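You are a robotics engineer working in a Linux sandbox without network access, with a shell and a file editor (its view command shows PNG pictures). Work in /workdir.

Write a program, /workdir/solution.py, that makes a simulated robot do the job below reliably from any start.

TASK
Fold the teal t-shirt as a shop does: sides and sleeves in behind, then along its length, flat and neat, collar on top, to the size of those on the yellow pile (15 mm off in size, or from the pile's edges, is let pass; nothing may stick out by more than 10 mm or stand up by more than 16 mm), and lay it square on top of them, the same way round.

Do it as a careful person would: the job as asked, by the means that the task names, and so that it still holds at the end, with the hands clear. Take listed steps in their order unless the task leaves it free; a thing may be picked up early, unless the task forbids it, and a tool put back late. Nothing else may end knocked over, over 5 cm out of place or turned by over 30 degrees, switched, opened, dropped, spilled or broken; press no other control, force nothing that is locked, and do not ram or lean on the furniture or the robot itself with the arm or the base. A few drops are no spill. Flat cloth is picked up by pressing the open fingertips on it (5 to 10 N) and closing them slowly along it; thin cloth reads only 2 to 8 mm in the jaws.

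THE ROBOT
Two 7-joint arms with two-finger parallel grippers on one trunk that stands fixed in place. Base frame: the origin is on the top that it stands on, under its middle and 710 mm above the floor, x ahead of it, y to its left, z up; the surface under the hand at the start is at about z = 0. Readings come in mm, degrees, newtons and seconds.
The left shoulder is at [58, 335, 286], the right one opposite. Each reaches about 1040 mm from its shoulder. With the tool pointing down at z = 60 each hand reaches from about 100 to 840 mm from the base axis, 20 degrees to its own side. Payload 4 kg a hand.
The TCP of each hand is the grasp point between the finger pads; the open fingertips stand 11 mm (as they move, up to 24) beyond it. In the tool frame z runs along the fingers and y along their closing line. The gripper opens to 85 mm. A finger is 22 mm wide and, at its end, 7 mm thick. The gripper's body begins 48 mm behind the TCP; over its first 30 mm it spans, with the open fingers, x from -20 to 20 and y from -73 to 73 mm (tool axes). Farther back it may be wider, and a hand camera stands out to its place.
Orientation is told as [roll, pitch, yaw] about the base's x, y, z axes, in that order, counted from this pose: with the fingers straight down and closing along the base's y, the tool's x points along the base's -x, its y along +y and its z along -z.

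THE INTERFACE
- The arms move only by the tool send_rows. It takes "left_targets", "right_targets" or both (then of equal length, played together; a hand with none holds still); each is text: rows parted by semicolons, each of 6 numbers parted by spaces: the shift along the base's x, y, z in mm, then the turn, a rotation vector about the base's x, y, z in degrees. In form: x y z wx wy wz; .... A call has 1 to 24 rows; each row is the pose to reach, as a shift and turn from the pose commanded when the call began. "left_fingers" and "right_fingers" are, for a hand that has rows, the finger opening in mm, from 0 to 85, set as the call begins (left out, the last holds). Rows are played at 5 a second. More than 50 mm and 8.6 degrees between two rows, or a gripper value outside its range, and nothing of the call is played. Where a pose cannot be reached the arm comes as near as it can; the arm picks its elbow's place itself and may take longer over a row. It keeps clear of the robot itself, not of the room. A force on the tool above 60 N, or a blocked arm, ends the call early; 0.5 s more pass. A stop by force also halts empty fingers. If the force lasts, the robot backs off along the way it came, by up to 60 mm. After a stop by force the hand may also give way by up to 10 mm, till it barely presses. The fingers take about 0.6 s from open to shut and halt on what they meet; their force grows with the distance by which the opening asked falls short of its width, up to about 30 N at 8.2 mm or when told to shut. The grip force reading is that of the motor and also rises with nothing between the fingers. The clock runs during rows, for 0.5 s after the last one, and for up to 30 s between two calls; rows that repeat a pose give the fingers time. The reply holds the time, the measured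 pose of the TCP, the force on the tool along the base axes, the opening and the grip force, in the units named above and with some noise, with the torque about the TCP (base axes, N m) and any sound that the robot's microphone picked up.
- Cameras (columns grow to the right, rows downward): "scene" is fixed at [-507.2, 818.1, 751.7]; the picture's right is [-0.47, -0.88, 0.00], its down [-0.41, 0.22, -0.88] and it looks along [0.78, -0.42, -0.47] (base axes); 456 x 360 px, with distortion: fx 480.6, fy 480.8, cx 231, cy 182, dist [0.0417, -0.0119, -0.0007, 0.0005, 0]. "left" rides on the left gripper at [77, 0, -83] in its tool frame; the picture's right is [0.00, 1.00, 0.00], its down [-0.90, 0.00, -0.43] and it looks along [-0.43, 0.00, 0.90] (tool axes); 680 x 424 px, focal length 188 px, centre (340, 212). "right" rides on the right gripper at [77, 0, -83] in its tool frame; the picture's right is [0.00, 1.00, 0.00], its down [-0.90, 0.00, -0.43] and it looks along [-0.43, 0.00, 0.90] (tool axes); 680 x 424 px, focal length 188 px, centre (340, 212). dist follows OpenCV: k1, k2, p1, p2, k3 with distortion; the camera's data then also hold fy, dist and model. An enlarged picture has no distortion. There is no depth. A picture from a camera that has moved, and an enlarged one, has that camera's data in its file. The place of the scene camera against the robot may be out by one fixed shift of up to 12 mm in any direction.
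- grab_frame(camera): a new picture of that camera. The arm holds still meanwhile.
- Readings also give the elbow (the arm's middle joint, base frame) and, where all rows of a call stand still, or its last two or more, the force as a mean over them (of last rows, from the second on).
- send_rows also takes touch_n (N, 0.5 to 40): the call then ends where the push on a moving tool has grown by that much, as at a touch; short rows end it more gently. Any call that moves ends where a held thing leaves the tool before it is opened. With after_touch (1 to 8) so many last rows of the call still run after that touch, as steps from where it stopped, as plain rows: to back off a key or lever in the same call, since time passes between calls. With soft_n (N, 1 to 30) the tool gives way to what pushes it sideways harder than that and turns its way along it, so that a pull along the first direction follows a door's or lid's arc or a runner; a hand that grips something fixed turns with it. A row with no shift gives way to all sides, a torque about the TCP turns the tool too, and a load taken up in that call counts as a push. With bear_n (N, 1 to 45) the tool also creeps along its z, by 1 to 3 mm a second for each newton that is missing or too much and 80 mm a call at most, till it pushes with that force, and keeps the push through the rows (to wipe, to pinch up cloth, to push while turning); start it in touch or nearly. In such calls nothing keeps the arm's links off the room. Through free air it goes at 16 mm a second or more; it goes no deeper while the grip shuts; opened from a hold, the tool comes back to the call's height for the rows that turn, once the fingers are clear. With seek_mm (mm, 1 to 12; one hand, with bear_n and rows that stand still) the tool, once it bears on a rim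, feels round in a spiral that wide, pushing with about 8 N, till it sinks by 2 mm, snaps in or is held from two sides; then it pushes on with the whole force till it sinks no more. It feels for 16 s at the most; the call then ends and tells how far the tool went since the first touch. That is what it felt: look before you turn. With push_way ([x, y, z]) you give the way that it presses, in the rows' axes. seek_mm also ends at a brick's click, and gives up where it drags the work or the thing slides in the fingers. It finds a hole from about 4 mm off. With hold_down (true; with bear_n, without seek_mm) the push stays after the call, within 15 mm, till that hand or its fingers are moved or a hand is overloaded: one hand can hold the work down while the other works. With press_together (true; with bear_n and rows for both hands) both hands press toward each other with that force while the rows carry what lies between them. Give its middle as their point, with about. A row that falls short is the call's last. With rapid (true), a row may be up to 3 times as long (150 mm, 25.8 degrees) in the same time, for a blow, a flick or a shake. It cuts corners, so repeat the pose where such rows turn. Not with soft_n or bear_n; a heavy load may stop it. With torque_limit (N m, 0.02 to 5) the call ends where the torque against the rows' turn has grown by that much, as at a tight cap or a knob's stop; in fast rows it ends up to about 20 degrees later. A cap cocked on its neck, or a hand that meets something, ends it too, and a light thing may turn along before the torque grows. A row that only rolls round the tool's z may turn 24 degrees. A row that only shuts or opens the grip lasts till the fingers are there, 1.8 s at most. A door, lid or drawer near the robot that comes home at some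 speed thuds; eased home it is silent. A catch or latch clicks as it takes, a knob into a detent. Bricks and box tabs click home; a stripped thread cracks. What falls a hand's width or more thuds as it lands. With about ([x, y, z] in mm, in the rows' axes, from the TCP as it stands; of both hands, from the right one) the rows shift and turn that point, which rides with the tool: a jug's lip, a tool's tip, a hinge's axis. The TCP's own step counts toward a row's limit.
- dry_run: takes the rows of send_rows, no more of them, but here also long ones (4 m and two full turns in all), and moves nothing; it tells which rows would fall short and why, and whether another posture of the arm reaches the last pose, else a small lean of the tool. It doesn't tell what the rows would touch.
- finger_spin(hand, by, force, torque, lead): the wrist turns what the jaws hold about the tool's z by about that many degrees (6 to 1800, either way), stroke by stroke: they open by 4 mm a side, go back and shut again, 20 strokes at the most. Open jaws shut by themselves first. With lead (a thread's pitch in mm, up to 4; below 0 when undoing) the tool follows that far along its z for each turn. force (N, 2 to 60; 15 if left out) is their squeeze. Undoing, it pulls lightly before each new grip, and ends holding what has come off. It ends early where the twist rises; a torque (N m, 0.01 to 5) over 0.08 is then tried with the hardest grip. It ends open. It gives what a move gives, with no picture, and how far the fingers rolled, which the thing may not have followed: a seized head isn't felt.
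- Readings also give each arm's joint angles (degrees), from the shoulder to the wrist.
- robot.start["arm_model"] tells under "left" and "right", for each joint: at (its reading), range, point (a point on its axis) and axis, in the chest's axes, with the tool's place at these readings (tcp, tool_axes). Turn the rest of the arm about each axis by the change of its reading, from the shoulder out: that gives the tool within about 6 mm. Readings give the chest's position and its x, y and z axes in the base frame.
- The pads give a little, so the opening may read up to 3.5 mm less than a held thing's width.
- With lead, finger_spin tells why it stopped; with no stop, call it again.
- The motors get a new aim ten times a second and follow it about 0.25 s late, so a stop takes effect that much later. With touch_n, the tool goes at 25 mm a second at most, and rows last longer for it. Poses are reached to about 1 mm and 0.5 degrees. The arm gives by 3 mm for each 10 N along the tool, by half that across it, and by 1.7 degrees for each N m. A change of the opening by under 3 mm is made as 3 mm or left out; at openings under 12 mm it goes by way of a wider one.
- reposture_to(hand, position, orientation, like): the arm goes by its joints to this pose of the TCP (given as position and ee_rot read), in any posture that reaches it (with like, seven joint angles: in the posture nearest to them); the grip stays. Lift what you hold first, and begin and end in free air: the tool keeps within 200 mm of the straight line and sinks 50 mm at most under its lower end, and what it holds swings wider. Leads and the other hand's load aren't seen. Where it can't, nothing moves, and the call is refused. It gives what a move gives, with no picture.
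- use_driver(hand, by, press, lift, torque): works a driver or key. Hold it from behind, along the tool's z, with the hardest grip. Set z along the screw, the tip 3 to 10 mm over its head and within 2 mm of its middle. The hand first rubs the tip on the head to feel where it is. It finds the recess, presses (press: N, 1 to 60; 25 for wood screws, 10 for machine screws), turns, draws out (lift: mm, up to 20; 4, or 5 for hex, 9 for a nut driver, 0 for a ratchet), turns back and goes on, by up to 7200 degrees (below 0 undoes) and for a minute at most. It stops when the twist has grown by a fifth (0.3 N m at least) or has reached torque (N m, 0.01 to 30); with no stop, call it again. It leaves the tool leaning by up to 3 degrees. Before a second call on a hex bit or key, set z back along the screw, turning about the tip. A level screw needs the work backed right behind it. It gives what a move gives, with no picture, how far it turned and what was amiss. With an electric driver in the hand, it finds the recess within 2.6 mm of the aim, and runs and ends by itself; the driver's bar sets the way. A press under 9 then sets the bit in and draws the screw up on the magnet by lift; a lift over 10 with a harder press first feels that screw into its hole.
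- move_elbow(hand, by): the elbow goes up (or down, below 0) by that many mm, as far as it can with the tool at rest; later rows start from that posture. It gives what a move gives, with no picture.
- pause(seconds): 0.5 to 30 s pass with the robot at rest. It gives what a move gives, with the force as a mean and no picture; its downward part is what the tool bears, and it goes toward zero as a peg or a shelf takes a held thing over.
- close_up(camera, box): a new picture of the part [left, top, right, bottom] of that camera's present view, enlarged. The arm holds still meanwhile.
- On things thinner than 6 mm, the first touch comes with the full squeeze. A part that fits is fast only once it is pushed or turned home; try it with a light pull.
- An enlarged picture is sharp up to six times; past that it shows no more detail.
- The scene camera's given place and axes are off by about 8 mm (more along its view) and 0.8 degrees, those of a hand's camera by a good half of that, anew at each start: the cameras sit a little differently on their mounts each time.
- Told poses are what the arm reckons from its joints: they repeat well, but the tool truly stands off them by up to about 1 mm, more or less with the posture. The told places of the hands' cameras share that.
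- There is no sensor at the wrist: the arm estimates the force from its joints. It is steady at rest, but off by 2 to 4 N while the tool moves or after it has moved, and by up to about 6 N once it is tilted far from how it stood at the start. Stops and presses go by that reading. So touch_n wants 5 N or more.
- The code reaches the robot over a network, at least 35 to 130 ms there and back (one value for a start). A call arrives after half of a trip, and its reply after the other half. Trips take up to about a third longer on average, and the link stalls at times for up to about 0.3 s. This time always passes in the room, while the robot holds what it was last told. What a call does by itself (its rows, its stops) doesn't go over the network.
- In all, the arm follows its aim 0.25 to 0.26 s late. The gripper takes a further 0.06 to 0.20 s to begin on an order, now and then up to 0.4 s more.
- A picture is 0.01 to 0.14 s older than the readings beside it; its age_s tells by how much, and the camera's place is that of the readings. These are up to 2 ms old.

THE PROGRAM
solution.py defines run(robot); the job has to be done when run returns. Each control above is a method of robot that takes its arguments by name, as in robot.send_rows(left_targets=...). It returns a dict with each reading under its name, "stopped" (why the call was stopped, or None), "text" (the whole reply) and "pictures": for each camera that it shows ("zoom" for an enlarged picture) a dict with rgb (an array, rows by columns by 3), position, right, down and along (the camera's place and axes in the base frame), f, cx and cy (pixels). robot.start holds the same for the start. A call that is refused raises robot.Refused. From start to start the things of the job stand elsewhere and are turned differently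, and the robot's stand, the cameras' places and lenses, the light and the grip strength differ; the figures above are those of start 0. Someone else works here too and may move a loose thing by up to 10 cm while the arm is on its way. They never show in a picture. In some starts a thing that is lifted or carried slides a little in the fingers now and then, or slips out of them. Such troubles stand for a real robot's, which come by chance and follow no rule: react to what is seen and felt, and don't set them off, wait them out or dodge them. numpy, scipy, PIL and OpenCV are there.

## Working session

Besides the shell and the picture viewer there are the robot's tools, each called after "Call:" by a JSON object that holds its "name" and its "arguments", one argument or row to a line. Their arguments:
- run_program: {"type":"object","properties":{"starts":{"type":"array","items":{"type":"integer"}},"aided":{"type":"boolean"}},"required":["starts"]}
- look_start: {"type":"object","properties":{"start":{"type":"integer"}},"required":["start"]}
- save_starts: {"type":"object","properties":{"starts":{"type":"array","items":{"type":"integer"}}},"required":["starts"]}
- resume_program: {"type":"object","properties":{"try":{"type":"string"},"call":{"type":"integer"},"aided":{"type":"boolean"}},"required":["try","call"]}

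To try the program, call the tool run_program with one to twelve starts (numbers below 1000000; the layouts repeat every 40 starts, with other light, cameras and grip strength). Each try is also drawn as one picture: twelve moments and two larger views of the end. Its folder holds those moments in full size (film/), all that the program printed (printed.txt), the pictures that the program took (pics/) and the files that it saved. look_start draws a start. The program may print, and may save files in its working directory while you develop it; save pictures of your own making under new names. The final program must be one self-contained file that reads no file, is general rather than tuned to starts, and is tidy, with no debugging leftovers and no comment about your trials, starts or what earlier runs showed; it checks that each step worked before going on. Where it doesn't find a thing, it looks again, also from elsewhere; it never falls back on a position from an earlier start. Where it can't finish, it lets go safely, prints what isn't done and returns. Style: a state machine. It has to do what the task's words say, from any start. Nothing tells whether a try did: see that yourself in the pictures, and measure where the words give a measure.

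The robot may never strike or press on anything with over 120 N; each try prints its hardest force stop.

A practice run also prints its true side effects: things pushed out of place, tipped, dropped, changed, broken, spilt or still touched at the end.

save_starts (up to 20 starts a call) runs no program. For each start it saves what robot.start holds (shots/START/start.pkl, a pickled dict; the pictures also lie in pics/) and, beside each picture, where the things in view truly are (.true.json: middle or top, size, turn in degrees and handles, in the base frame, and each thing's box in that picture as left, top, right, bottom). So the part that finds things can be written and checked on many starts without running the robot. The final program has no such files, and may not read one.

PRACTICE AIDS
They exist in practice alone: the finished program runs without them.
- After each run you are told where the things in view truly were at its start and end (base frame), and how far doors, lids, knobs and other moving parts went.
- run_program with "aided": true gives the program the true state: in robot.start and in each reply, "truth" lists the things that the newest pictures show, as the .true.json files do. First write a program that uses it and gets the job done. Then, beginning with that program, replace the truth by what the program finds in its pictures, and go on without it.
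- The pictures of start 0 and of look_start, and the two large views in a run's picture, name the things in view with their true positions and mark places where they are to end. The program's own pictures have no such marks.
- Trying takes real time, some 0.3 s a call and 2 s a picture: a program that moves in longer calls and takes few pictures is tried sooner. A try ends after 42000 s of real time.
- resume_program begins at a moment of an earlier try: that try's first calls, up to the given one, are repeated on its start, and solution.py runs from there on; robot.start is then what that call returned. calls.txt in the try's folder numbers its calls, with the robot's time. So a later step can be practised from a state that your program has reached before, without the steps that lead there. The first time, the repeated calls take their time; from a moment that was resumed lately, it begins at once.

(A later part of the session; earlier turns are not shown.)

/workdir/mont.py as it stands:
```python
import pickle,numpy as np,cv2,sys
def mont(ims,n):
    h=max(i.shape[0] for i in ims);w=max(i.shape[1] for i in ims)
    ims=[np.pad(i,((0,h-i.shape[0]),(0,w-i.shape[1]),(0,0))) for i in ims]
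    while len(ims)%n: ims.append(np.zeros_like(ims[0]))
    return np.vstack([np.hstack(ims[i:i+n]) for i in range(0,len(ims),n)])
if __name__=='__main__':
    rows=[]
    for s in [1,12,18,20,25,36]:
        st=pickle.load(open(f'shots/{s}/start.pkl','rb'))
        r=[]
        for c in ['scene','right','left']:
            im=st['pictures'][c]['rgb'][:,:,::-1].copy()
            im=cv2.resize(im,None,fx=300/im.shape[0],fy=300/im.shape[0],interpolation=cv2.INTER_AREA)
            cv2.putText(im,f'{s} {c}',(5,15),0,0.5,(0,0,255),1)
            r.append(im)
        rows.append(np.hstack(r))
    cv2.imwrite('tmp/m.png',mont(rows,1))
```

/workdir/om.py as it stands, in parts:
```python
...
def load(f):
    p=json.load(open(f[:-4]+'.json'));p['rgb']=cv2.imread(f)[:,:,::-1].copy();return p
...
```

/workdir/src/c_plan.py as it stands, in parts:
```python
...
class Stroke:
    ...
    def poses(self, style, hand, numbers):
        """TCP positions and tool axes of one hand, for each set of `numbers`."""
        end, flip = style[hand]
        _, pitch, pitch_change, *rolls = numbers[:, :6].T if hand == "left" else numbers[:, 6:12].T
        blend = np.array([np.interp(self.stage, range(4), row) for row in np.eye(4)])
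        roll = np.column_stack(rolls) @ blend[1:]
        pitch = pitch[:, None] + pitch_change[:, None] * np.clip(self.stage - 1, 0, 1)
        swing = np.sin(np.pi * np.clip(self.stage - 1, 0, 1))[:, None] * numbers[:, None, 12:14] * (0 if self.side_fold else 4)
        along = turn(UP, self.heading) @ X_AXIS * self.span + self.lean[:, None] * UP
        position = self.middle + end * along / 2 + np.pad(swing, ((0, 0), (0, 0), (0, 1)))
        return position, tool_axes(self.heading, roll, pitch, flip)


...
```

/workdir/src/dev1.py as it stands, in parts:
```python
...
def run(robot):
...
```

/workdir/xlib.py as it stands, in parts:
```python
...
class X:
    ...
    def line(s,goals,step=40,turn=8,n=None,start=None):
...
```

Call:
{"name": "run_program", "arguments": {
  "starts": [40,3,53,6,66,39,47,105,52,22,67,514],
  "aided": true
}}

```text
start 40: the program ran to its end; ended at 243 s after 69 calls; force stops 0; side effects: none; picture: runs/010_start40/film.png
truly, at the start (base frame, mm): teal t-shirt middle [417.0, 241.0, 2.0], its own corners (two of the hem, then the upper outer ends) [[188.0, 353.0, 2.0], [242.0, 56.0, 3.0], [557.0, 32.0, 3.0], [475.0, 485.0, 3.0]], the middle of its top edge [594.0, 273.0, 2.0], 100% lying open; yellow shampoo bar box middle [330.0, -93.0, 15.0], turned -93.0 degrees; green curl butter jar middle [240.0, -100.0, 21.0], turned -97.0 degrees; purple scalp oil box middle [410.0, -160.0, 17.0], turned -88.0 degrees; silver edge balm tin middle [310.0, -185.0, 14.0], turned -81.0 degrees; pink hair mask jar middle [220.0, -185.0, 21.0], turned -86.0 degrees; folded yellow t-shirt middle [234.0, 628.0, 30.0], turned -100.0 degrees; folded yellow t-shirt middle [227.0, 633.0, 10.0], turned -102.0 degrees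; brown carton left top flap middle [395.0, -340.0, 10.0], turned to 0.0 degrees (shut 90.0, open 0.0); brown carton left wall middle [310.0, -340.0, 10.0], turned to 2.0 degrees (shut 90.0, open 0.0)
truly, at the end (base frame, mm): teal t-shirt middle [224.0, 620.0, 51.0], its own corners (two of the hem, then the upper outer ends) [[294.0, 652.0, 54.0], [245.0, 531.0, 26.0], [307.0, 552.0, 42.0], [294.0, 614.0, 47.0]], the middle of its top edge [322.0, 611.0, 42.0], 34% lying open; window handle middle [799.0, 356.0, 367.0], turned to 0.0 degrees (shut 0.0, open 90.0); folded yellow t-shirt middle [234.0, 628.0, 30.0], turned -100.0 degrees; folded yellow t-shirt middle [227.0, 633.0, 10.0], turned -102.0 degrees; window sash middle [872.0, 207.0, 680.0], turned to 0.0 degrees (shut 0.0, open 80.0)
truly, parts that move: brown carton left top flap turns from 90 (shut) to 0 (open) degrees: 0 at the start, 0 to 0 on the way, 0 at the end; brown carton left wall turns from 90 (shut) to 0 (open) degrees: 2 at the start, 2 to 2 on the way, 2 at the end; window sash turns from 0 (shut) to 80 (open) degrees: 0 at the start, 0 to 0 on the way, 0 at the end; window handle turns from 0 (shut) to 90 (open) degrees: 0 at the start, 0 to 0 on the way, 0 at the end

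start 3: the program ran to its end; ended at 230 s after 71 calls; force stops 0; side effects: none; picture: runs/010_start3/film.png
truly, at the start (base frame, mm): teal t-shirt middle [380.0, 290.0, 2.0], its own corners (two of the hem, then the upper outer ends) [[165.0, 426.0, 2.0], [186.0, 126.0, 3.0], [497.0, 68.0, 3.0], [465.0, 527.0, 3.0]], the middle of its top edge [560.0, 303.0, 2.0], 100% lying open; yellow shampoo bar box middle [330.0, -93.0, 15.0], turned -93.0 degrees; folded yellow t-shirt middle [232.0, 642.0, 30.0], turned -87.0 degrees; green curl butter jar middle [240.0, -100.0, 21.0], turned -97.0 degrees; purple scalp oil box middle [410.0, -160.0, 17.0], turned -88.0 degrees; folded yellow t-shirt middle [226.0, 646.0, 10.0], turned -90.0 degrees; silver edge balm tin middle [310.0, -185.0, 14.0], turned -81.0 degrees; pink hair mask jar middle [220.0, -185.0, 21.0], turned -86.0 degrees
truly, at the end (base frame, mm): teal t-shirt middle [256.0, 682.0, 51.0], its own corners (two of the hem, then the upper outer ends) [[281.0, 714.0, 43.0], [259.0, 616.0, 42.0], [353.0, 612.0, 2.0], [305.0, 685.0, 62.0]], the middle of its top edge [330.0, 691.0, 24.0], 28% lying open; folded yellow t-shirt middle [230.0, 642.0, 30.0], turned -87.0 degrees; folded yellow t-shirt middle [224.0, 646.0, 10.0], turned -89.0 degrees

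start 53: the program ran to its end; ended at 206 s after 73 calls; force stops 0; side effects: none; picture: runs/010_start53/film.png
truly, at the start (base frame, mm): teal t-shirt middle [334.0, 141.0, 2.0], its own corners (two of the hem, then the upper outer ends) [[120.0, 279.0, 2.0], [138.0, -21.0, 2.0], [448.0, -82.0, 3.0], [421.0, 377.0, 3.0]], the middle of its top edge [514.0, 152.0, 2.0], 100% lying open; yellow shampoo bar box middle [280.0, -193.0, 15.0], turned -93.0 degrees; purple scalp oil box middle [360.0, -260.0, 17.0], turned -88.0 degrees; green curl butter jar middle [190.0, -200.0, 21.0], turned -97.0 degrees; folded yellow t-shirt middle [166.0, 530.0, 30.0], turned -89.0 degrees; folded yellow t-shirt middle [161.0, 534.0, 10.0], turned -92.0 degrees; silver edge balm tin middle [260.0, -285.0, 14.0], turned -81.0 degrees
truly, at the end (base frame, mm): teal t-shirt middle [135.0, 524.0, 53.0], its own corners (two of the hem, then the upper outer ends) [[221.0, 578.0, 47.0], [179.0, 473.0, 53.0], [193.0, 545.0, 47.0], [195.0, 500.0, 52.0]], the middle of its top edge [236.0, 496.0, 42.0], 30% lying open; folded yellow t-shirt middle [166.0, 530.0, 30.0], turned -89.0 degrees; folded yellow t-shirt middle [161.0, 534.0, 10.0], turned -92.0 degrees
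truly, parts that move: window handle turns from 0 (shut) to 90 (open) degrees: 0 at the start, 0 to 0 on the way, 0 at the end

start 6: the program ran to its end; ended at 250 s after 71 calls; force stops 0; side effects: none; picture: runs/010_start6/film.png
truly, at the start (base frame, mm): teal t-shirt middle [373.0, 279.0, 2.0], its own corners (two of the hem, then the upper outer ends) [[155.0, 410.0, 2.0], [183.0, 111.0, 2.0], [495.0, 59.0, 3.0], [452.0, 518.0, 3.0]], the middle of its top edge [552.0, 296.0, 2.0], 100% lying open; yellow shampoo bar box middle [280.0, -43.0, 15.0], turned -93.0 degrees; purple scalp oil box middle [360.0, -110.0, 17.0], turned -88.0 degrees; green curl butter jar middle [190.0, -50.0, 21.0], turned -97.0 degrees; silver edge balm tin middle [260.0, -135.0, 14.0], turned -81.0 degrees; folded yellow t-shirt middle [179.0, 667.0, 30.0], turned -69.0 degrees; pink hair mask jar middle [170.0, -135.0, 21.0], turned -86.0 degrees; folded yellow t-shirt middle [171.0, 673.0, 10.0], turned -72.0 degrees
truly, at the end (base frame, mm): teal t-shirt middle [173.0, 667.0, 55.0], its own corners (two of the hem, then the upper outer ends) [[204.0, 729.0, 50.0], [260.0, 659.0, 44.0], [226.0, 707.0, 42.0], [240.0, 696.0, 52.0]], the middle of its top edge [268.0, 692.0, 42.0], 30% lying open; folded yellow t-shirt middle [179.0, 667.0, 30.0], turned -69.0 degrees
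truly, parts that move: window handle turns from 0 (shut) to 90 (open) degrees: 0 at the start, 0 to 0 on the way, 0 at the end; brown carton left bottom flap turns from 90 (shut) to 0 (open) degrees: 0 at the start, 0 to 0 on the way, 0 at the end; brown carton left wall turns from 90 (shut) to 0 (open) degrees: 2 at the start, 2 to 2 on the way, 2 at the end; brown carton left top flap turns from 90 (shut) to 0 (open) degrees: 0 at the start, 0 to 0 on the way, 0 at the end; brown carton front top flap turns from 90 (shut) to 0 (open) degrees: 0 at the start, 0 to 0 on the way, 0 at the end

start 66: the program ran to its end; ended at 222 s after 70 calls; force stops 0; side effects: none; picture: runs/010_start66/film.png
truly, at the start (base frame, mm): teal t-shirt middle [350.0, 248.0, 2.0], its own corners (two of the hem, then the upper outer ends) [[132.0, 379.0, 2.0], [160.0, 80.0, 3.0], [472.0, 29.0, 3.0], [429.0, 487.0, 3.0]], the middle of its top edge [529.0, 265.0, 2.0], 100% lying open; yellow shampoo bar box middle [330.0, -93.0, 15.0], turned -93.0 degrees; purple scalp oil box middle [410.0, -160.0, 17.0], turned -88.0 degrees; folded yellow t-shirt middle [153.0, 594.0, 30.0], turned -104.0 degrees; green curl butter jar middle [240.0, -100.0, 21.0], turned -97.0 degrees; folded yellow t-shirt middle [146.0, 599.0, 10.0], turned -107.0 degrees; silver edge balm tin middle [310.0, -185.0, 14.0], turned -81.0 degrees; window handle middle [799.0, 356.0, 367.0], turned to 0.0 degrees (shut 0.0, open 90.0); pink hair mask jar middle [220.0, -185.0, 21.0], turned -86.0 degrees
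truly, at the end (base frame, mm): teal t-shirt middle [120.0, 595.0, 49.0], its own corners (two of the hem, then the upper outer ends) [[202.0, 619.0, 48.0], [110.0, 502.0, 16.0], [186.0, 586.0, 43.0], [180.0, 561.0, 50.0]], the middle of its top edge [220.0, 550.0, 42.0], 34% lying open; folded yellow t-shirt middle [154.0, 594.0, 30.0], turned -104.0 degrees; folded yellow t-shirt middle [147.0, 599.0, 10.0], turned -106.0 degrees; window handle middle [799.0, 356.0, 367.0], turned to 0.0 degrees (shut 0.0, open 90.0)
truly, parts that move: window handle turns from 0 (shut) to 90 (open) degrees: 0 at the start, 0 to 0 on the way, 0 at the end; brown carton left bottom flap turns from 90 (shut) to 0 (open) degrees: 0 at the start, 0 to 0 on the way, 0 at the end; brown carton left wall turns from 90 (shut) to 0 (open) degrees: 2 at the start, 2 to 2 on the way, 2 at the end; brown carton front bottom flap turns from 90 (shut) to 0 (open) degrees: 0 at the start, 0 to 0 on the way, 0 at the end; brown carton left top flap turns from 90 (shut) to 0 (open) degrees: 0 at the start, 0 to 0 on the way, 0 at the end

start 39: the program ran to its end; ended at 239 s after 71 calls; force stops 0; side effects: none; picture: runs/010_start39/film.png
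truly, at the start (base frame, mm): teal t-shirt middle [395.0, 282.0, 2.0], its own corners (two of the hem, then the upper outer ends) [[165.0, 391.0, 2.0], [222.0, 96.0, 3.0], [537.0, 75.0, 3.0], [451.0, 527.0, 3.0]], the middle of its top edge [572.0, 315.0, 2.0], 100% lying open; yellow shampoo bar box middle [330.0, -43.0, 15.0], turned -93.0 degrees; purple scalp oil box middle [410.0, -110.0, 17.0], turned -88.0 degrees; green curl butter jar middle [240.0, -50.0, 21.0], turned -97.0 degrees; silver edge balm tin middle [310.0, -135.0, 14.0], turned -81.0 degrees; pink hair mask jar middle [220.0, -135.0, 21.0], turned -86.0 degrees; folded yellow t-shirt middle [253.0, 681.0, 30.0], turned -100.0 degrees; folded yellow t-shirt middle [246.0, 687.0, 10.0], turned -102.0 degrees; brown carton left top flap middle [395.0, -290.0, 10.0], turned to 0.0 degrees (shut 90.0, open 0.0); brown carton left wall middle [310.0, -290.0, 10.0], turned to 2.0 degrees (shut 90.0, open 0.0); brown carton left bottom flap middle [225.0, -290.0, 10.0], turned to 0.0 degrees (shut 90.0, open 0.0); brown carton front top flap middle [399.0, -320.0, 4.0], turned to 0.0 degrees (shut 90.0, open 0.0); brown carton middle [310.0, -320.0, 4.0], turned -90.0 degrees
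truly, at the end (base frame, mm): teal t-shirt middle [254.0, 675.0, 51.0], its own corners (two of the hem, then the upper outer ends) [[312.0, 786.0, 2.0], [282.0, 585.0, 11.0], [336.0, 593.0, 27.0], [309.0, 689.0, 47.0]], the middle of its top edge [353.0, 677.0, 43.0], 35% lying open; window handle middle [799.0, 406.0, 367.0], turned to 0.0 degrees (shut 0.0, open 90.0); folded yellow t-shirt middle [253.0, 681.0, 30.0], turned -100.0 degrees; folded yellow t-shirt middle [246.0, 687.0, 10.0], turned -102.0 degrees; window sash middle [873.0, 257.0, 680.0], turned to 0.0 degrees (shut 0.0, open 80.0)
truly, parts that move: brown carton left top flap turns from 90 (shut) to 0 (open) degrees: 0 at the start, 0 to 0 on the way, 0 at the end; brown carton left wall turns from 90 (shut) to 0 (open) degrees: 2 at the start, 2 to 2 on the way, 2 at the end; brown carton left bottom flap turns from 90 (shut) to 0 (open) degrees: 0 at the start, 0 to 0 on the way, 0 at the end; brown carton front top flap turns from 90 (shut) to 0 (open) degrees: 0 at the start, 0 to 0 on the way, 0 at the end; window handle turns from 0 (shut) to 90 (open) degrees: 0 at the start, 0 to 0 on the way, 0 at the end; window sash turns from 0 (shut) to 80 (open) degrees: 0 at the start, 0 to 0 on the way, 0 at the end

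start 47: the program ran to its end; ended at 223 s after 71 calls; force stops 0; side effects: none; picture: runs/010_start47/film.png
truly, at the start (base frame, mm): teal t-shirt middle [380.0, 340.0, 2.0], its own corners (two of the hem, then the upper outer ends) [[165.0, 476.0, 2.0], [186.0, 176.0, 3.0], [497.0, 117.0, 3.0], [465.0, 577.0, 3.0]], the middle of its top edge [560.0, 353.0, 2.0], 100% lying open; yellow shampoo bar box middle [330.0, -43.0, 15.0], turned -93.0 degrees; purple scalp oil box middle [410.0, -110.0, 17.0], turned -88.0 degrees; green curl butter jar middle [240.0, -50.0, 21.0], turned -97.0 degrees; silver edge balm tin middle [310.0, -135.0, 14.0], turned -81.0 degrees; folded yellow t-shirt middle [266.0, 667.0, 30.0], turned -88.0 degrees; pink hair mask jar middle [220.0, -135.0, 21.0], turned -86.0 degrees; folded yellow t-shirt middle [260.0, 671.0, 10.0], turned -90.0 degrees; brown carton left top flap middle [395.0, -290.0, 10.0], turned to 0.0 degrees (shut 90.0, open 0.0); brown carton left wall middle [310.0, -290.0, 10.0], turned to 2.0 degrees (shut 90.0, open 0.0); brown carton left bottom flap middle [225.0, -290.0, 10.0], turned to 0.0 degrees (shut 90.0, open 0.0); brown carton front top flap middle [399.0, -320.0, 4.0], turned to 0.0 degrees (shut 90.0, open 0.0); brown carton middle [310.0, -320.0, 4.0], turned -90.0 degrees; window handle middle [799.0, 406.0, 367.0], turned to 0.0 degrees (shut 0.0, open 90.0)
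truly, at the end (base frame, mm): teal t-shirt middle [291.0, 708.0, 51.0], its own corners (two of the hem, then the upper outer ends) [[316.0, 754.0, 42.0], [294.0, 630.0, 42.0], [381.0, 660.0, 1.0], [337.0, 697.0, 51.0]], the middle of its top edge [361.0, 723.0, 22.0], 28% lying open; folded yellow t-shirt middle [266.0, 667.0, 30.0], turned -88.0 degrees; folded yellow t-shirt middle [260.0, 671.0, 10.0], turned -90.0 degrees
truly, parts that move: brown carton left top flap turns from 90 (shut) to 0 (open) degrees: 0 at the start, 0 to 0 on the way, 0 at the end; brown carton left wall turns from 90 (shut) to 0 (open) degrees: 2 at the start, 2 to 2 on the way, 2 at the end; brown carton left bottom flap turns from 90 (shut) to 0 (open) degrees: 0 at the start, 0 to 0 on the way, 0 at the end; brown carton front top flap turns from 90 (shut) to 0 (open) degrees: 0 at the start, 0 to 0 on the way, 0 at the end; window handle turns from 0 (shut) to 90 (open) degrees: 0 at the start, 0 to 0 on the way, 0 at the end; window sash turns from 0 (shut) to 80 (open) degrees: 0 at the start, 0 to 0 on the way, 0 at the end

start 105: the program ran to its end; ended at 222 s after 75 calls; force stops 0; side effects: none; picture: runs/010_start105/film.png
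truly, at the start (base frame, mm): teal t-shirt middle [516.0, 64.0, 2.0], its own corners (two of the hem, then the upper outer ends) [[371.0, -145.0, 2.0], [672.0, -137.0, 3.0], [743.0, 171.0, 3.0], [283.0, 158.0, 3.0]], the middle of its top edge [511.0, 244.0, 2.0], 100% lying open; folded yellow t-shirt middle [184.0, -56.0, 30.0], turned 11.0 degrees; folded yellow t-shirt middle [177.0, -63.0, 10.0], turned 8.0 degrees
truly, at the end (base frame, mm): teal t-shirt middle [186.0, -65.0, 55.0], its own corners (two of the hem, then the upper outer ends) [[130.0, -30.0, 57.0], [270.0, -3.0, 55.0], [157.0, 6.0, 42.0], [205.0, -12.0, 63.0]], the middle of its top edge [176.0, 33.0, 42.0], 29% lying open; folded yellow t-shirt middle [184.0, -56.0, 30.0], turned 11.0 degrees; folded yellow t-shirt middle [177.0, -63.0, 10.0], turned 8.0 degrees
truly, parts that move: window handle turns from 0 (shut) to 90 (open) degrees: 0 at the start, 0 to 0 on the way, 0 at the end

start 52: the program ran to its end; ended at 207 s after 72 calls; force stops 0; side effects: none; picture: runs/010_start52/film.png
truly, at the start (base frame, mm): teal t-shirt middle [240.0, -80.0, 2.0], its own corners (two of the hem, then the upper outer ends) [[376.0, 135.0, 2.0], [76.0, 114.0, 3.0], [18.0, -197.0, 3.0], [477.0, -165.0, 3.0]], the middle of its top edge [253.0, -260.0, 2.0], 100% lying open; folded yellow t-shirt middle [515.0, 85.0, 30.0], turned -165.0 degrees; folded yellow t-shirt middle [522.0, 93.0, 10.0], turned -167.0 degrees
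truly, at the end (base frame, mm): teal t-shirt middle [502.0, 92.0, 58.0], its own corners (two of the hem, then the upper outer ends) [[560.0, 74.0, 45.0], [448.0, 10.0, 42.0], [531.0, 27.0, 43.0], [515.0, 30.0, 49.0]], the middle of its top edge [533.0, -8.0, 42.0], 29% lying open; folded yellow t-shirt middle [515.0, 85.0, 30.0], turned -165.0 degrees; folded yellow t-shirt middle [522.0, 93.0, 10.0], turned -167.0 degrees; green curl butter jar middle [-150.0, 60.0, 21.0], turned 173.0 degrees; yellow shampoo bar box middle [-143.0, -30.0, 15.0], turned 177.0 degrees

start 22: the program ran to its end; ended at 235 s after 70 calls; force stops 0; side effects: none; picture: runs/010_start22/film.png
truly, at the start (base frame, mm): teal t-shirt middle [400.0, 190.0, 2.0], its own corners (two of the hem, then the upper outer ends) [[174.0, 307.0, 2.0], [221.0, 9.0, 3.0], [535.0, -22.0, 3.0], [464.0, 433.0, 3.0]], the middle of its top edge [578.0, 217.0, 2.0], 100% lying open; yellow shampoo bar box middle [330.0, -143.0, 15.0], turned -93.0 degrees; green curl butter jar middle [240.0, -150.0, 21.0], turned -97.0 degrees; purple scalp oil box middle [410.0, -210.0, 17.0], turned -88.0 degrees; folded yellow t-shirt middle [194.0, 557.0, 30.0], turned -116.0 degrees; silver edge balm tin middle [310.0, -235.0, 14.0], turned -81.0 degrees; folded yellow t-shirt middle [186.0, 563.0, 10.0], turned -119.0 degrees; pink hair mask jar middle [220.0, -235.0, 21.0], turned -86.0 degrees
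truly, at the end (base frame, mm): teal t-shirt middle [177.0, 562.0, 55.0], its own corners (two of the hem, then the upper outer ends) [[266.0, 582.0, 50.0], [171.0, 477.0, 59.0], [253.0, 542.0, 43.0], [237.0, 526.0, 56.0]], the middle of its top edge [261.0, 507.0, 42.0], 31% lying open; folded yellow t-shirt middle [194.0, 557.0, 30.0], turned -116.0 degrees; folded yellow t-shirt middle [186.0, 563.0, 10.0], turned -119.0 degrees
truly, parts that move: window handle turns from 0 (shut) to 90 (open) degrees: 0 at the start, 0 to 0 on the way, 0 at the end

start 67: the program ran to its end; ended at 225 s after 71 calls; force stops 0; side effects: none; picture: runs/010_start67/film.png
truly, at the start (base frame, mm): teal t-shirt middle [395.0, 132.0, 2.0], its own corners (two of the hem, then the upper outer ends) [[195.0, 289.0, 2.0], [185.0, -12.0, 2.0], [488.0, -102.0, 3.0], [503.0, 359.0, 3.0]], the middle of its top edge [575.0, 126.0, 2.0], 100% lying open; folded yellow t-shirt middle [291.0, 528.0, 30.0], turned -97.0 degrees; folded yellow t-shirt middle [285.0, 533.0, 10.0], turned -99.0 degrees; yellow shampoo bar box middle [330.0, -193.0, 15.0], turned -93.0 degrees; green curl butter jar middle [240.0, -200.0, 21.0], turned -97.0 degrees; purple scalp oil box middle [410.0, -260.0, 17.0], turned -88.0 degrees; silver edge balm tin middle [310.0, -285.0, 14.0], turned -81.0 degrees; pink hair mask jar middle [220.0, -285.0, 21.0], turned -86.0 degrees
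truly, at the end (base frame, mm): teal t-shirt middle [284.0, 523.0, 54.0], its own corners (two of the hem, then the upper outer ends) [[348.0, 586.0, 50.0], [321.0, 446.0, 42.0], [378.0, 456.0, 45.0], [328.0, 505.0, 55.0]], the middle of its top edge [383.0, 517.0, 42.0], 32% lying open; folded yellow t-shirt middle [291.0, 528.0, 30.0], turned -97.0 degrees; folded yellow t-shirt middle [284.0, 533.0, 10.0], turned -99.0 degrees

start 514: the program ran to its end; ended at 220 s after 71 calls; force stops 0; side effects: none; picture: runs/010_start514/film.png
truly, at the start (base frame, mm): teal t-shirt middle [425.0, -8.0, 2.0], its own corners (two of the hem, then the upper outer ends) [[201.0, 113.0, 2.0], [242.0, -185.0, 3.0], [556.0, -223.0, 3.0], [494.0, 233.0, 3.0]], the middle of its top edge [603.0, 16.0, 2.0], 100% lying open; folded yellow t-shirt middle [274.0, 348.0, 30.0], turned -81.0 degrees; folded yellow t-shirt middle [268.0, 354.0, 10.0], turned -84.0 degrees; yellow shampoo bar box middle [330.0, -343.0, 15.0], turned -93.0 degrees; purple scalp oil box middle [410.0, -410.0, 17.0], turned -88.0 degrees; green curl butter jar middle [240.0, -350.0, 21.0], turned -97.0 degrees; silver edge balm tin middle [310.0, -435.0, 14.0], turned -81.0 degrees; pink hair mask jar middle [220.0, -435.0, 21.0], turned -86.0 degrees
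truly, at the end (base frame, mm): teal t-shirt middle [253.0, 357.0, 53.0], its own corners (two of the hem, then the upper outer ends) [[282.0, 457.0, 24.0], [338.0, 297.0, 45.0], [289.0, 393.0, 44.0], [314.0, 350.0, 56.0]], the middle of its top edge [357.0, 376.0, 42.0], 31% lying open; folded yellow t-shirt middle [278.0, 346.0, 30.0], turned -83.0 degrees
truly, parts that move: window handle turns from 0 (shut) to 90 (open) degrees: 0 at the start, 0 to 0 on the way, 0 at the end
```

```bash
cd /workdir; cat > vw.py <<'E'
import sys,glob,pickle,cv2,numpy as np,os
from mont import mont
# vw.py ncols res tag[:k] run...   top-down view of stored looks
def rect(p,o,a,u0,u1,v0,v1,res,z):
    U=np.array([np.cos(np.radians(a)),np.sin(np.radians(a)),0]);V=np.cross([0,0,1],U)
    u,v=np.meshgrid(np.arange(u1,u0,-res),np.arange(v1,v0,-res),indexing='ij')
    d=np.array([o[0],o[1],z])+u[...,None]*U+v[...,None]*V-p['position'];w=d@p['along']
    return cv2.remap(np.ascontiguousarray(p['rgb'][:,:,::-1]),(p['cx']+p['f']*(d@p['right'])/w).astype('f4'),(p['cy']+p['f']*(d@p['down'])/w).astype('f4'),cv2.INTER_LINEAR)
def find(a): return sorted(glob.glob('runs/*'+a))[-1]
if __name__=='__main__':
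    n=int(sys.argv[1]);res=float(sys.argv[2]);tag,_,k=sys.argv[3].partition(':');ims=[]
    for a in sys.argv[4:]:
      for d in sorted(glob.glob('runs/'+a)):
        fs=sorted(glob.glob(d+'/v*_%s.pkl'%tag))
        if not fs: continue
        for kk in (k or '0').split(','):
            r=pickle.load(open(fs[int(kk)],'rb'));T=r['truth'] or []
            t=[t for t in T if t['name'].startswith('teal')];t=t[0] if t else None
            if tag.startswith('end'):
                P=[t for t in T if t['name'].startswith('folded')];P=max(P,key=lambda t:t['centre'][2])
                d_=np.array(t['neck'])-t['centre'];a0=np.degrees(np.arctan2(d_[1],d_[0]));a_=a0+(P['yaw']+90-a0+90)%180-90
                im=rect(r['pic'],P['centre'],a_,-140,140,-135,135,res,55)
                cv2.rectangle(im,(int(45/res),int(40.5/res)),(int(225/res),int(239.5/res)),(0,0,255),1)
            else:
                d_=np.array(t['neck'])-t['centre'];a_=np.degrees(np.arctan2(d_[1],d_[0]));hw=135 if tag.startswith('strip') else 220
                im=rect(r['pic'],t['centre'],a_,-245,215,-hw,hw,res,10)
                if tag.startswith('strip'):
                    for v in (-82,82): cv2.line(im,(int((hw-v)/res),0),(int((hw-v)/res),im.shape[0]),(0,0,255),1)
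            cv2.putText(im,d.split('start')[-1]+' top %.0f'%t['top_z'],(5,15),0,.5,(0,0,255),1);ims.append(im)
    cv2.imwrite('tmp/m.png',mont(ims,n))
E
python3 vw.py 4 0.8 endz '010_*'; cp tmp/m.png tmp/m1.png; python3 vw.py 6 1.0 stripz '010_*'
```

```text
Traceback (most recent call last):
  File "/workdir/vw.py", line 20, in <module>
    P=[t for t in T if t['name'].startswith('folded')];P=max(P,key=lambda t:t['centre'][2])
                                                         ~~~^^^^^^^^^^^^^^^^^^^^^^^^^^^^^^^
ValueError: max() iterable argument is empty
```

View /workdir/tmp/m1.png

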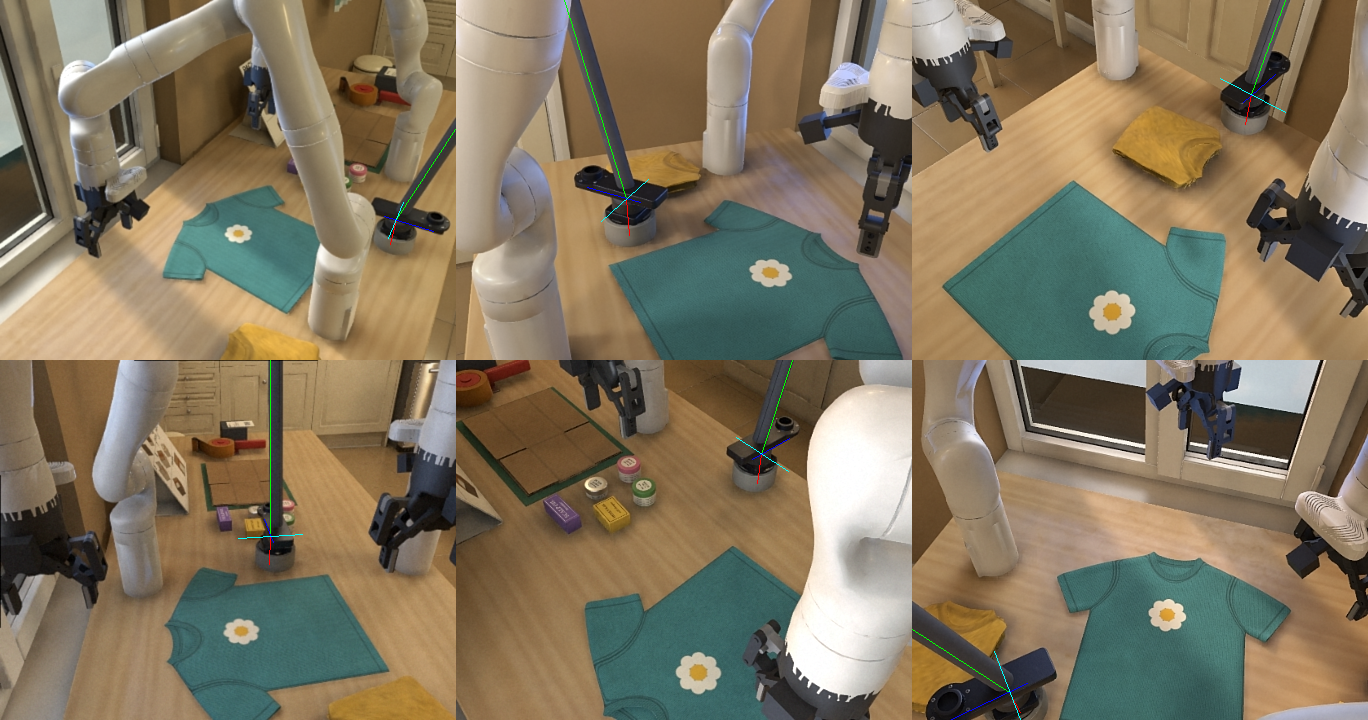

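View /workdir/tmp/m.png

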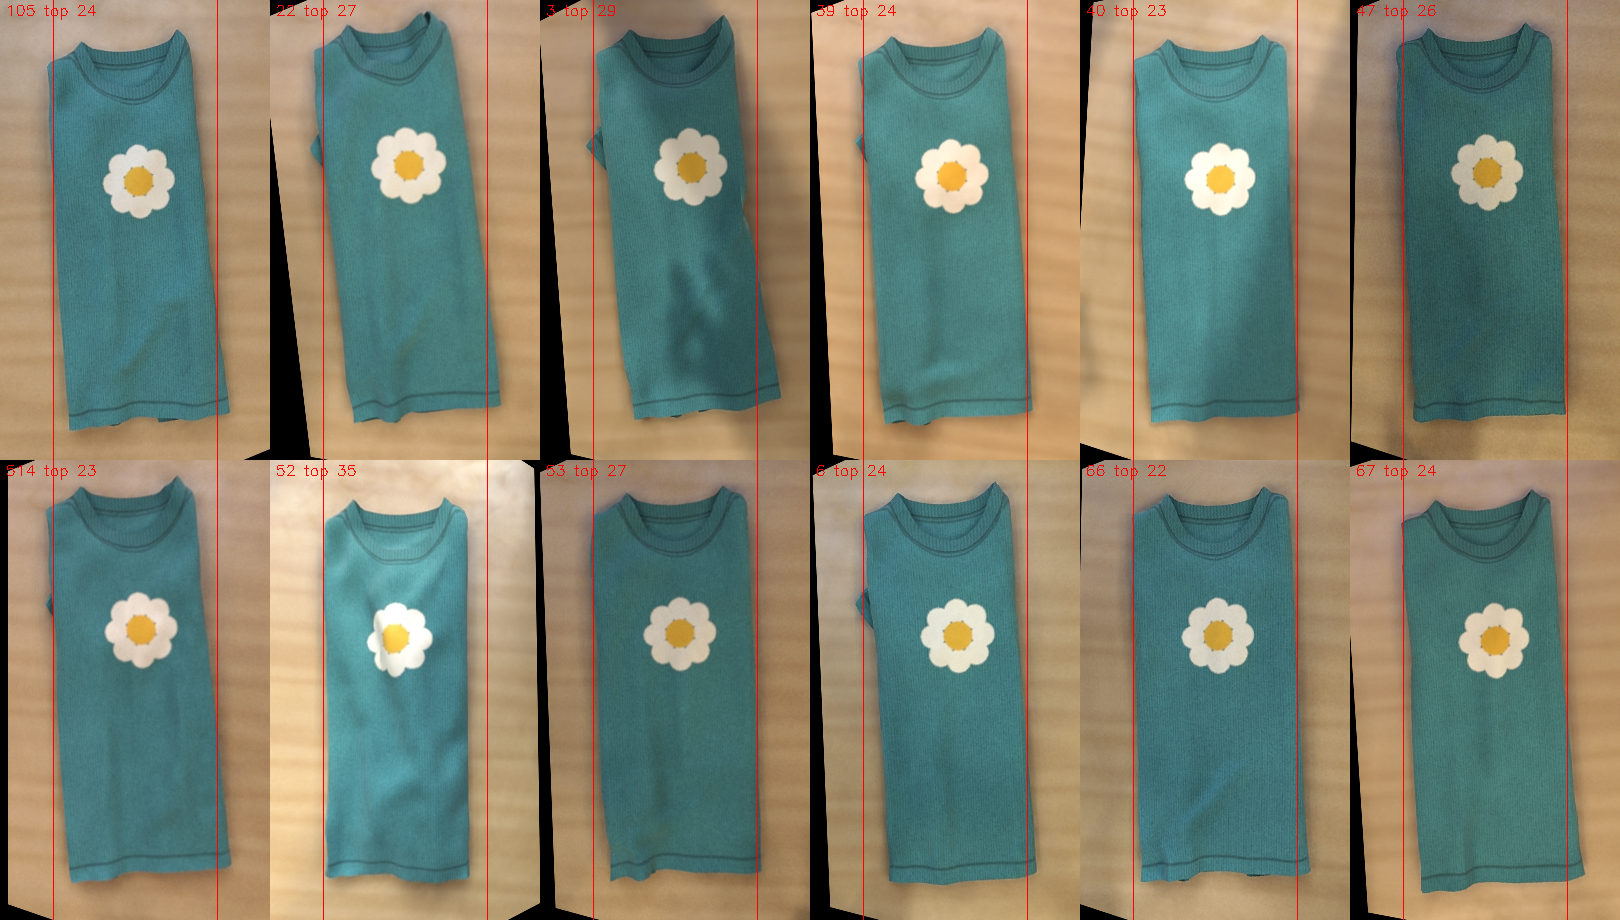

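```bash
cd /workdir; python3 - <<'E'
s=open('vw.py').read()
s=s.replace("""P=[t for t in T if t['name'].startswith('folded')];P=max(P,key=lambda t:t['centre'][2])
""","""P=[t for f in sorted(glob.glob(d+'/v*.pkl')) for t in (pickle.load(open(f,'rb'))['truth'] or []) if t['name'].startswith('folded') and t['centre'][2]>20][-1]
""")
open('vw.py','w').write(s)
E
python3 vw.py 4 0.7 endz '010_*'; grep -E "^(plan|option)" runs/010_*/log.txt | sed 's/np.float64//g; s/runs.010_start//; s/.log.txt//' | grep -E "length|side1" | cut -c1-170; grep -h "^off" runs/010_start40/log.txt runs/010_start3/log.txt
```

```text
105:plan side1 trouble 0.0 cost 0.0 {'left': (1, 0), 'right': (-1, 0)} [0, 0, 0, 0, 0, 0, 0, 0, 0, 0, 0, 0, 0, 0]
105:plan length trouble 0.0 cost 0.3 {'left': (-1, 0), 'right': (1, 1)} [1, -6, 1, -3, 2, 0, -12, 2, 0, 8, 1, 1, 3, -1]
22:plan side1 trouble 0.0 cost 0.2 {'left': (1, 1), 'right': (-1, 1)} [-9, -1, 0, -4, -2, 0, -1, 1, 0, 8, 7, 0, 1, 1]
22:plan length trouble 0.0 cost 5.6 {'left': (-1, 0), 'right': (1, 0)} [-26, -5, 0, -8, -4, 10, 4, 22, 0, 2, -24, -39, 8, 1]
3:plan side1 trouble 0.0 cost 0.7 {'left': (1, 1), 'right': (-1, 1)} [-10, -6, -1, -6, -3, 0, -1, 10, 1, 14, 7, 0, 0, 1]
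3:plan length trouble 0.0 cost 5.9 {'left': (-1, 0), 'right': (1, 0)} [-12, -1, 0, 1, -3, 3, 9, 38, 11, -1, 28, -8, 2, 2]
39:plan side1 trouble 0.0 cost 0.8 {'left': (1, 1), 'right': (-1, 1)} [-9, -6, 0, -5, -1, -1, -1, 12, 1, 13, 7, -3, -2, 1]
39:plan length trouble 0.0 cost 8.7 {'left': (-1, 0), 'right': (1, 0)} [-11, 1, 0, 0, -5, 5, 2, 44, 13, 1, 15, -30, 2, 4]
40:plan side1 trouble 0.0 cost 0.3 {'left': (1, 1), 'right': (-1, 1)} [-8, -2, 0, -7, -4, 0, 2, 4, 0, 10, 9, 1, 0, 0]
40:plan length trouble 0.0 cost 5.7 {'left': (-1, 0), 'right': (1, 1)} [-14, 4, 1, -2, 5, 4, 2, 37, 8, -2, 9, -25, 8, 1]
47:plan side1 trouble 0.0 cost 1.0 {'left': (1, 1), 'right': (-1, 1)} [-7, -8, 0, 0, -2, -1, 2, 14, 1, 14, 10, 1, 3, 4]
47:plan length trouble 0.0 cost 7.6 {'left': (-1, 0), 'right': (1, 0)} [3, 1, 0, -8, 0, 1, 5, 46, 10, 4, 35, -4, 2, 5]
514:plan side1 trouble 0.0 cost 0.0 {'left': (1, 0), 'right': (-1, 0)} [0, 0, 0, 0, 0, 0, 0, 0, 0, 0, 0, 0, 0, 0]
514:plan length trouble 0.0 cost 1.3 {'left': (-1, 0), 'right': (1, 1)} [-6, -7, -1, -1, 2, -22, 0, 5, 0, 2, 10, -1, 4, -2]
52:plan side1 trouble 0.0 cost 1.8 {'left': (-1, 1), 'right': (1, 0)} [-4, 3, 0, -3, -2, 0, -4, -26, -2, 1, 2, -4, -6, 0]
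52:plan length trouble 0.0 cost 0.1 {'left': (-1, 0), 'right': (1, 1)} [-7, -4, -1, 0, 2, 1, -2, 2, 0, -1, 0, -1, 2, -3]
53:plan side1 trouble 0.0 cost 0.4 {'left': (1, 0), 'right': (-1, 1)} [-9, -3, 0, -4, -1, 0, 0, 8, 0, 11, 5, 0, 2, 0]
53:plan length trouble 0.3 cost 9.2 {'left': (-1, 0), 'right': (1, 0)} [-45, -7, -3, -2, 0, -1, 12, 20, 5, -1, 23, -54, 8, 6]
6:plan side1 trouble 0.0 cost 0.6 {'left': (1, 1), 'right': (-1, 1)} [-9, -4, 0, -7, -3, -1, -2, 9, 0, 14, 8, 0, -3, 1]
6:plan length trouble 0.0 cost 9.2 {'left': (-1, 0), 'right': (1, 0)} [-4, 2, 0, -2, 3, 1, -2, 45, 10, -1, 55, 5, 15, 4]
66:plan side1 trouble 0.0 cost 0.5 {'left': (1, 0), 'right': (-1, 1)} [-12, -4, 0, -2, -3, 0, 2, 6, 0, 15, 7, -1, 3, 2]
66:plan length trouble 0.0 cost 8.6 {'left': (-1, 0), 'right': (1, 0)} [-18, -2, 2, 2, -8, 2, 2, 27, 7, 1, -20, -53, 2, -3]
67:plan side1 trouble 0.0 cost 0.2 {'left': (1, 0), 'right': (-1, 1)} [-11, -1, 0, -3, -1, 0, 0, 2, 0, 8, 6, 0, 0, -1]
67:plan length trouble 0.0 cost 2.2 {'left': (-1, 0), 'right': (1, 0)} [-7, -4, 2, 3, 2, 0, 2, 23, 5, 1, 20, -6, 2, 0]
off t=109.8 real 1286
off t=169.5 real 1986
off t=224.3 real 2833
off t=110.7 real 1076
off t=157.2 real 1671
off t=211.5 real 2522
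```

View /workdir/tmp/m.png

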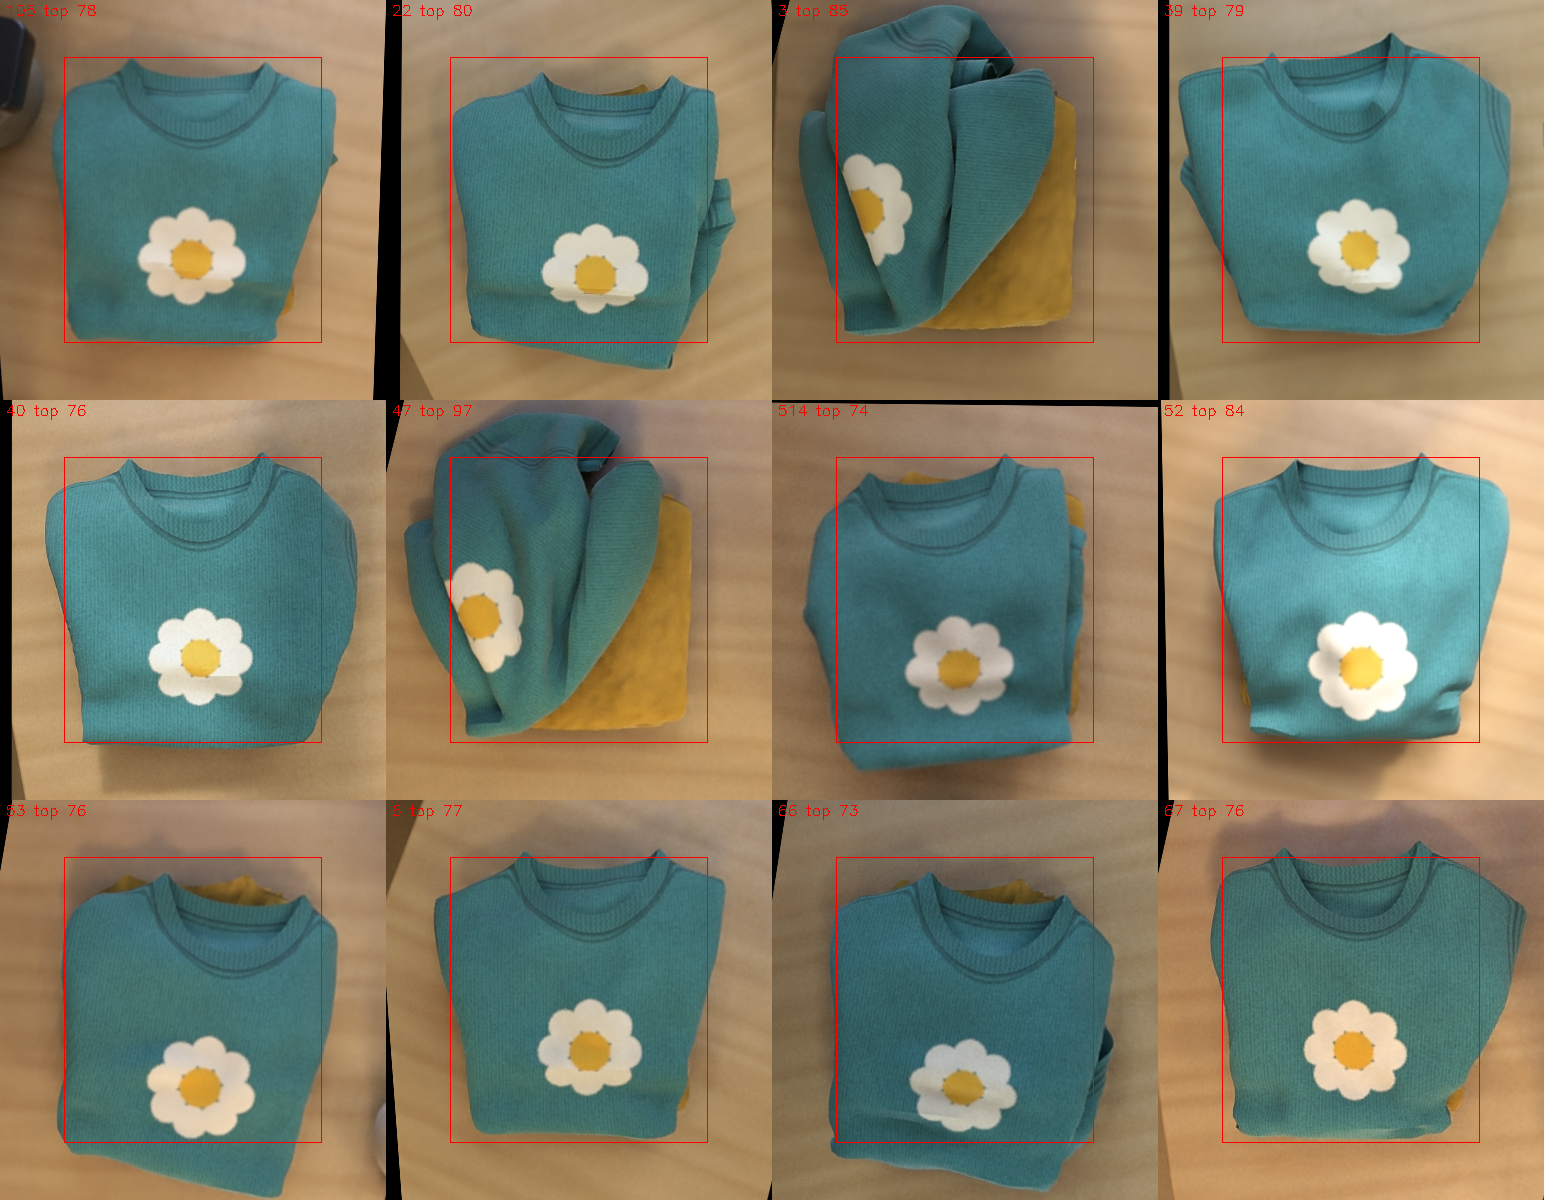

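```bash
cd /workdir; ls runs/010_start105/*.pkl | xargs -n1 basename | tr '\n' ' '; for s in 105 67 3 47 6 39 40; do echo == $s; grep -A14 "^plan length" runs/010_start$s/log.txt | grep -oE "^(shut|at|hover)|op [0-9.]+" | tr '\n' ' '; echo; done
cat > pv.py <<'E'
import sys,glob,pickle,cv2,numpy as np
from mont import mont
# pv.py ncols scale pattern run...
n=int(sys.argv[1]);sc=float(sys.argv[2]);ims=[]
for a in sys.argv[4:]:
  for d in sorted(glob.glob('runs/'+a)):
    for f in sorted(glob.glob(d+'/v*'+sys.argv[3]+'.pkl')):
        r=pickle.load(open(f,'rb'));im=r['pic']['rgb'][:,:,::-1];im=cv2.resize(im,None,fx=sc,fy=sc,interpolation=cv2.INTER_AREA if sc<1 else cv2.INTER_CUBIC)
        cv2.putText(im,d.split('start')[-1]+' '+f.split('/')[-1][:-4]+' '+r['hand'],(5,15),0,.45,(0,0,255),1);ims.append(im)
cv2.imwrite('tmp/m.png',mont(ims,n))
E
python3 pv.py 3 0.8 'length_*' 010_start105 010_start67
```

```text
v00_flat.pkl v01_flatz.pkl v02_flat.pkl v03_flatz.pkl v04_flat.pkl v05_flatz.pkl v06_flat.pkl v07_flatz.pkl v08_pile.pkl v09_pilez.pkl v10_half.pkl v11_halfz.pkl v12_strip.pkl v13_stripz.pkl v14_length_8.pkl v15_length_8.pkl v16_length_8.pkl v17_length_14.pkl v18_length_14.pkl v19_length_14.pkl v20_length_22.pkl v21_length_22.pkl v22_length_22.pkl v23_end.pkl v24_endz.pkl v25_end.pkl v26_endz.pkl v27_end.pkl == 105
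hover op 24.3 op 23.7 shut op 6.4 op 3.5 at op 4.8 op 3.5 at op 4.8 op 3.5 
== 67
hover op 23.9 op 23.9 shut op 6.0 op 2.8 at op 6.0 op 2.8 at op 6.0 op 2.8 
== 3
hover op 24.0 op 24.4 shut op 6.0 op 0.0 at op 5.2 op 0.0 at op 5.2 op 0.0 
== 47
hover op 23.5 op 23.9 shut op 6.7 op 0.0 at op 6.3 op 0.0 at op 6.3 op 0.0 
== 6
hover op 23.6 op 24.3 shut op 5.7 op 4.9 at op 5.7 op 4.9 at op 5.3 op 4.6 
== 39
hover op 24.1 op 24.1 shut op 5.3 op 2.3 at op 5.0 op 2.0 at op 4.3 op 2.0 
== 40
hover op 23.9 op 23.9 shut op 5.2 op 2.9 at op 4.7 op 2.9 at op 4.7 op 2.9 
```

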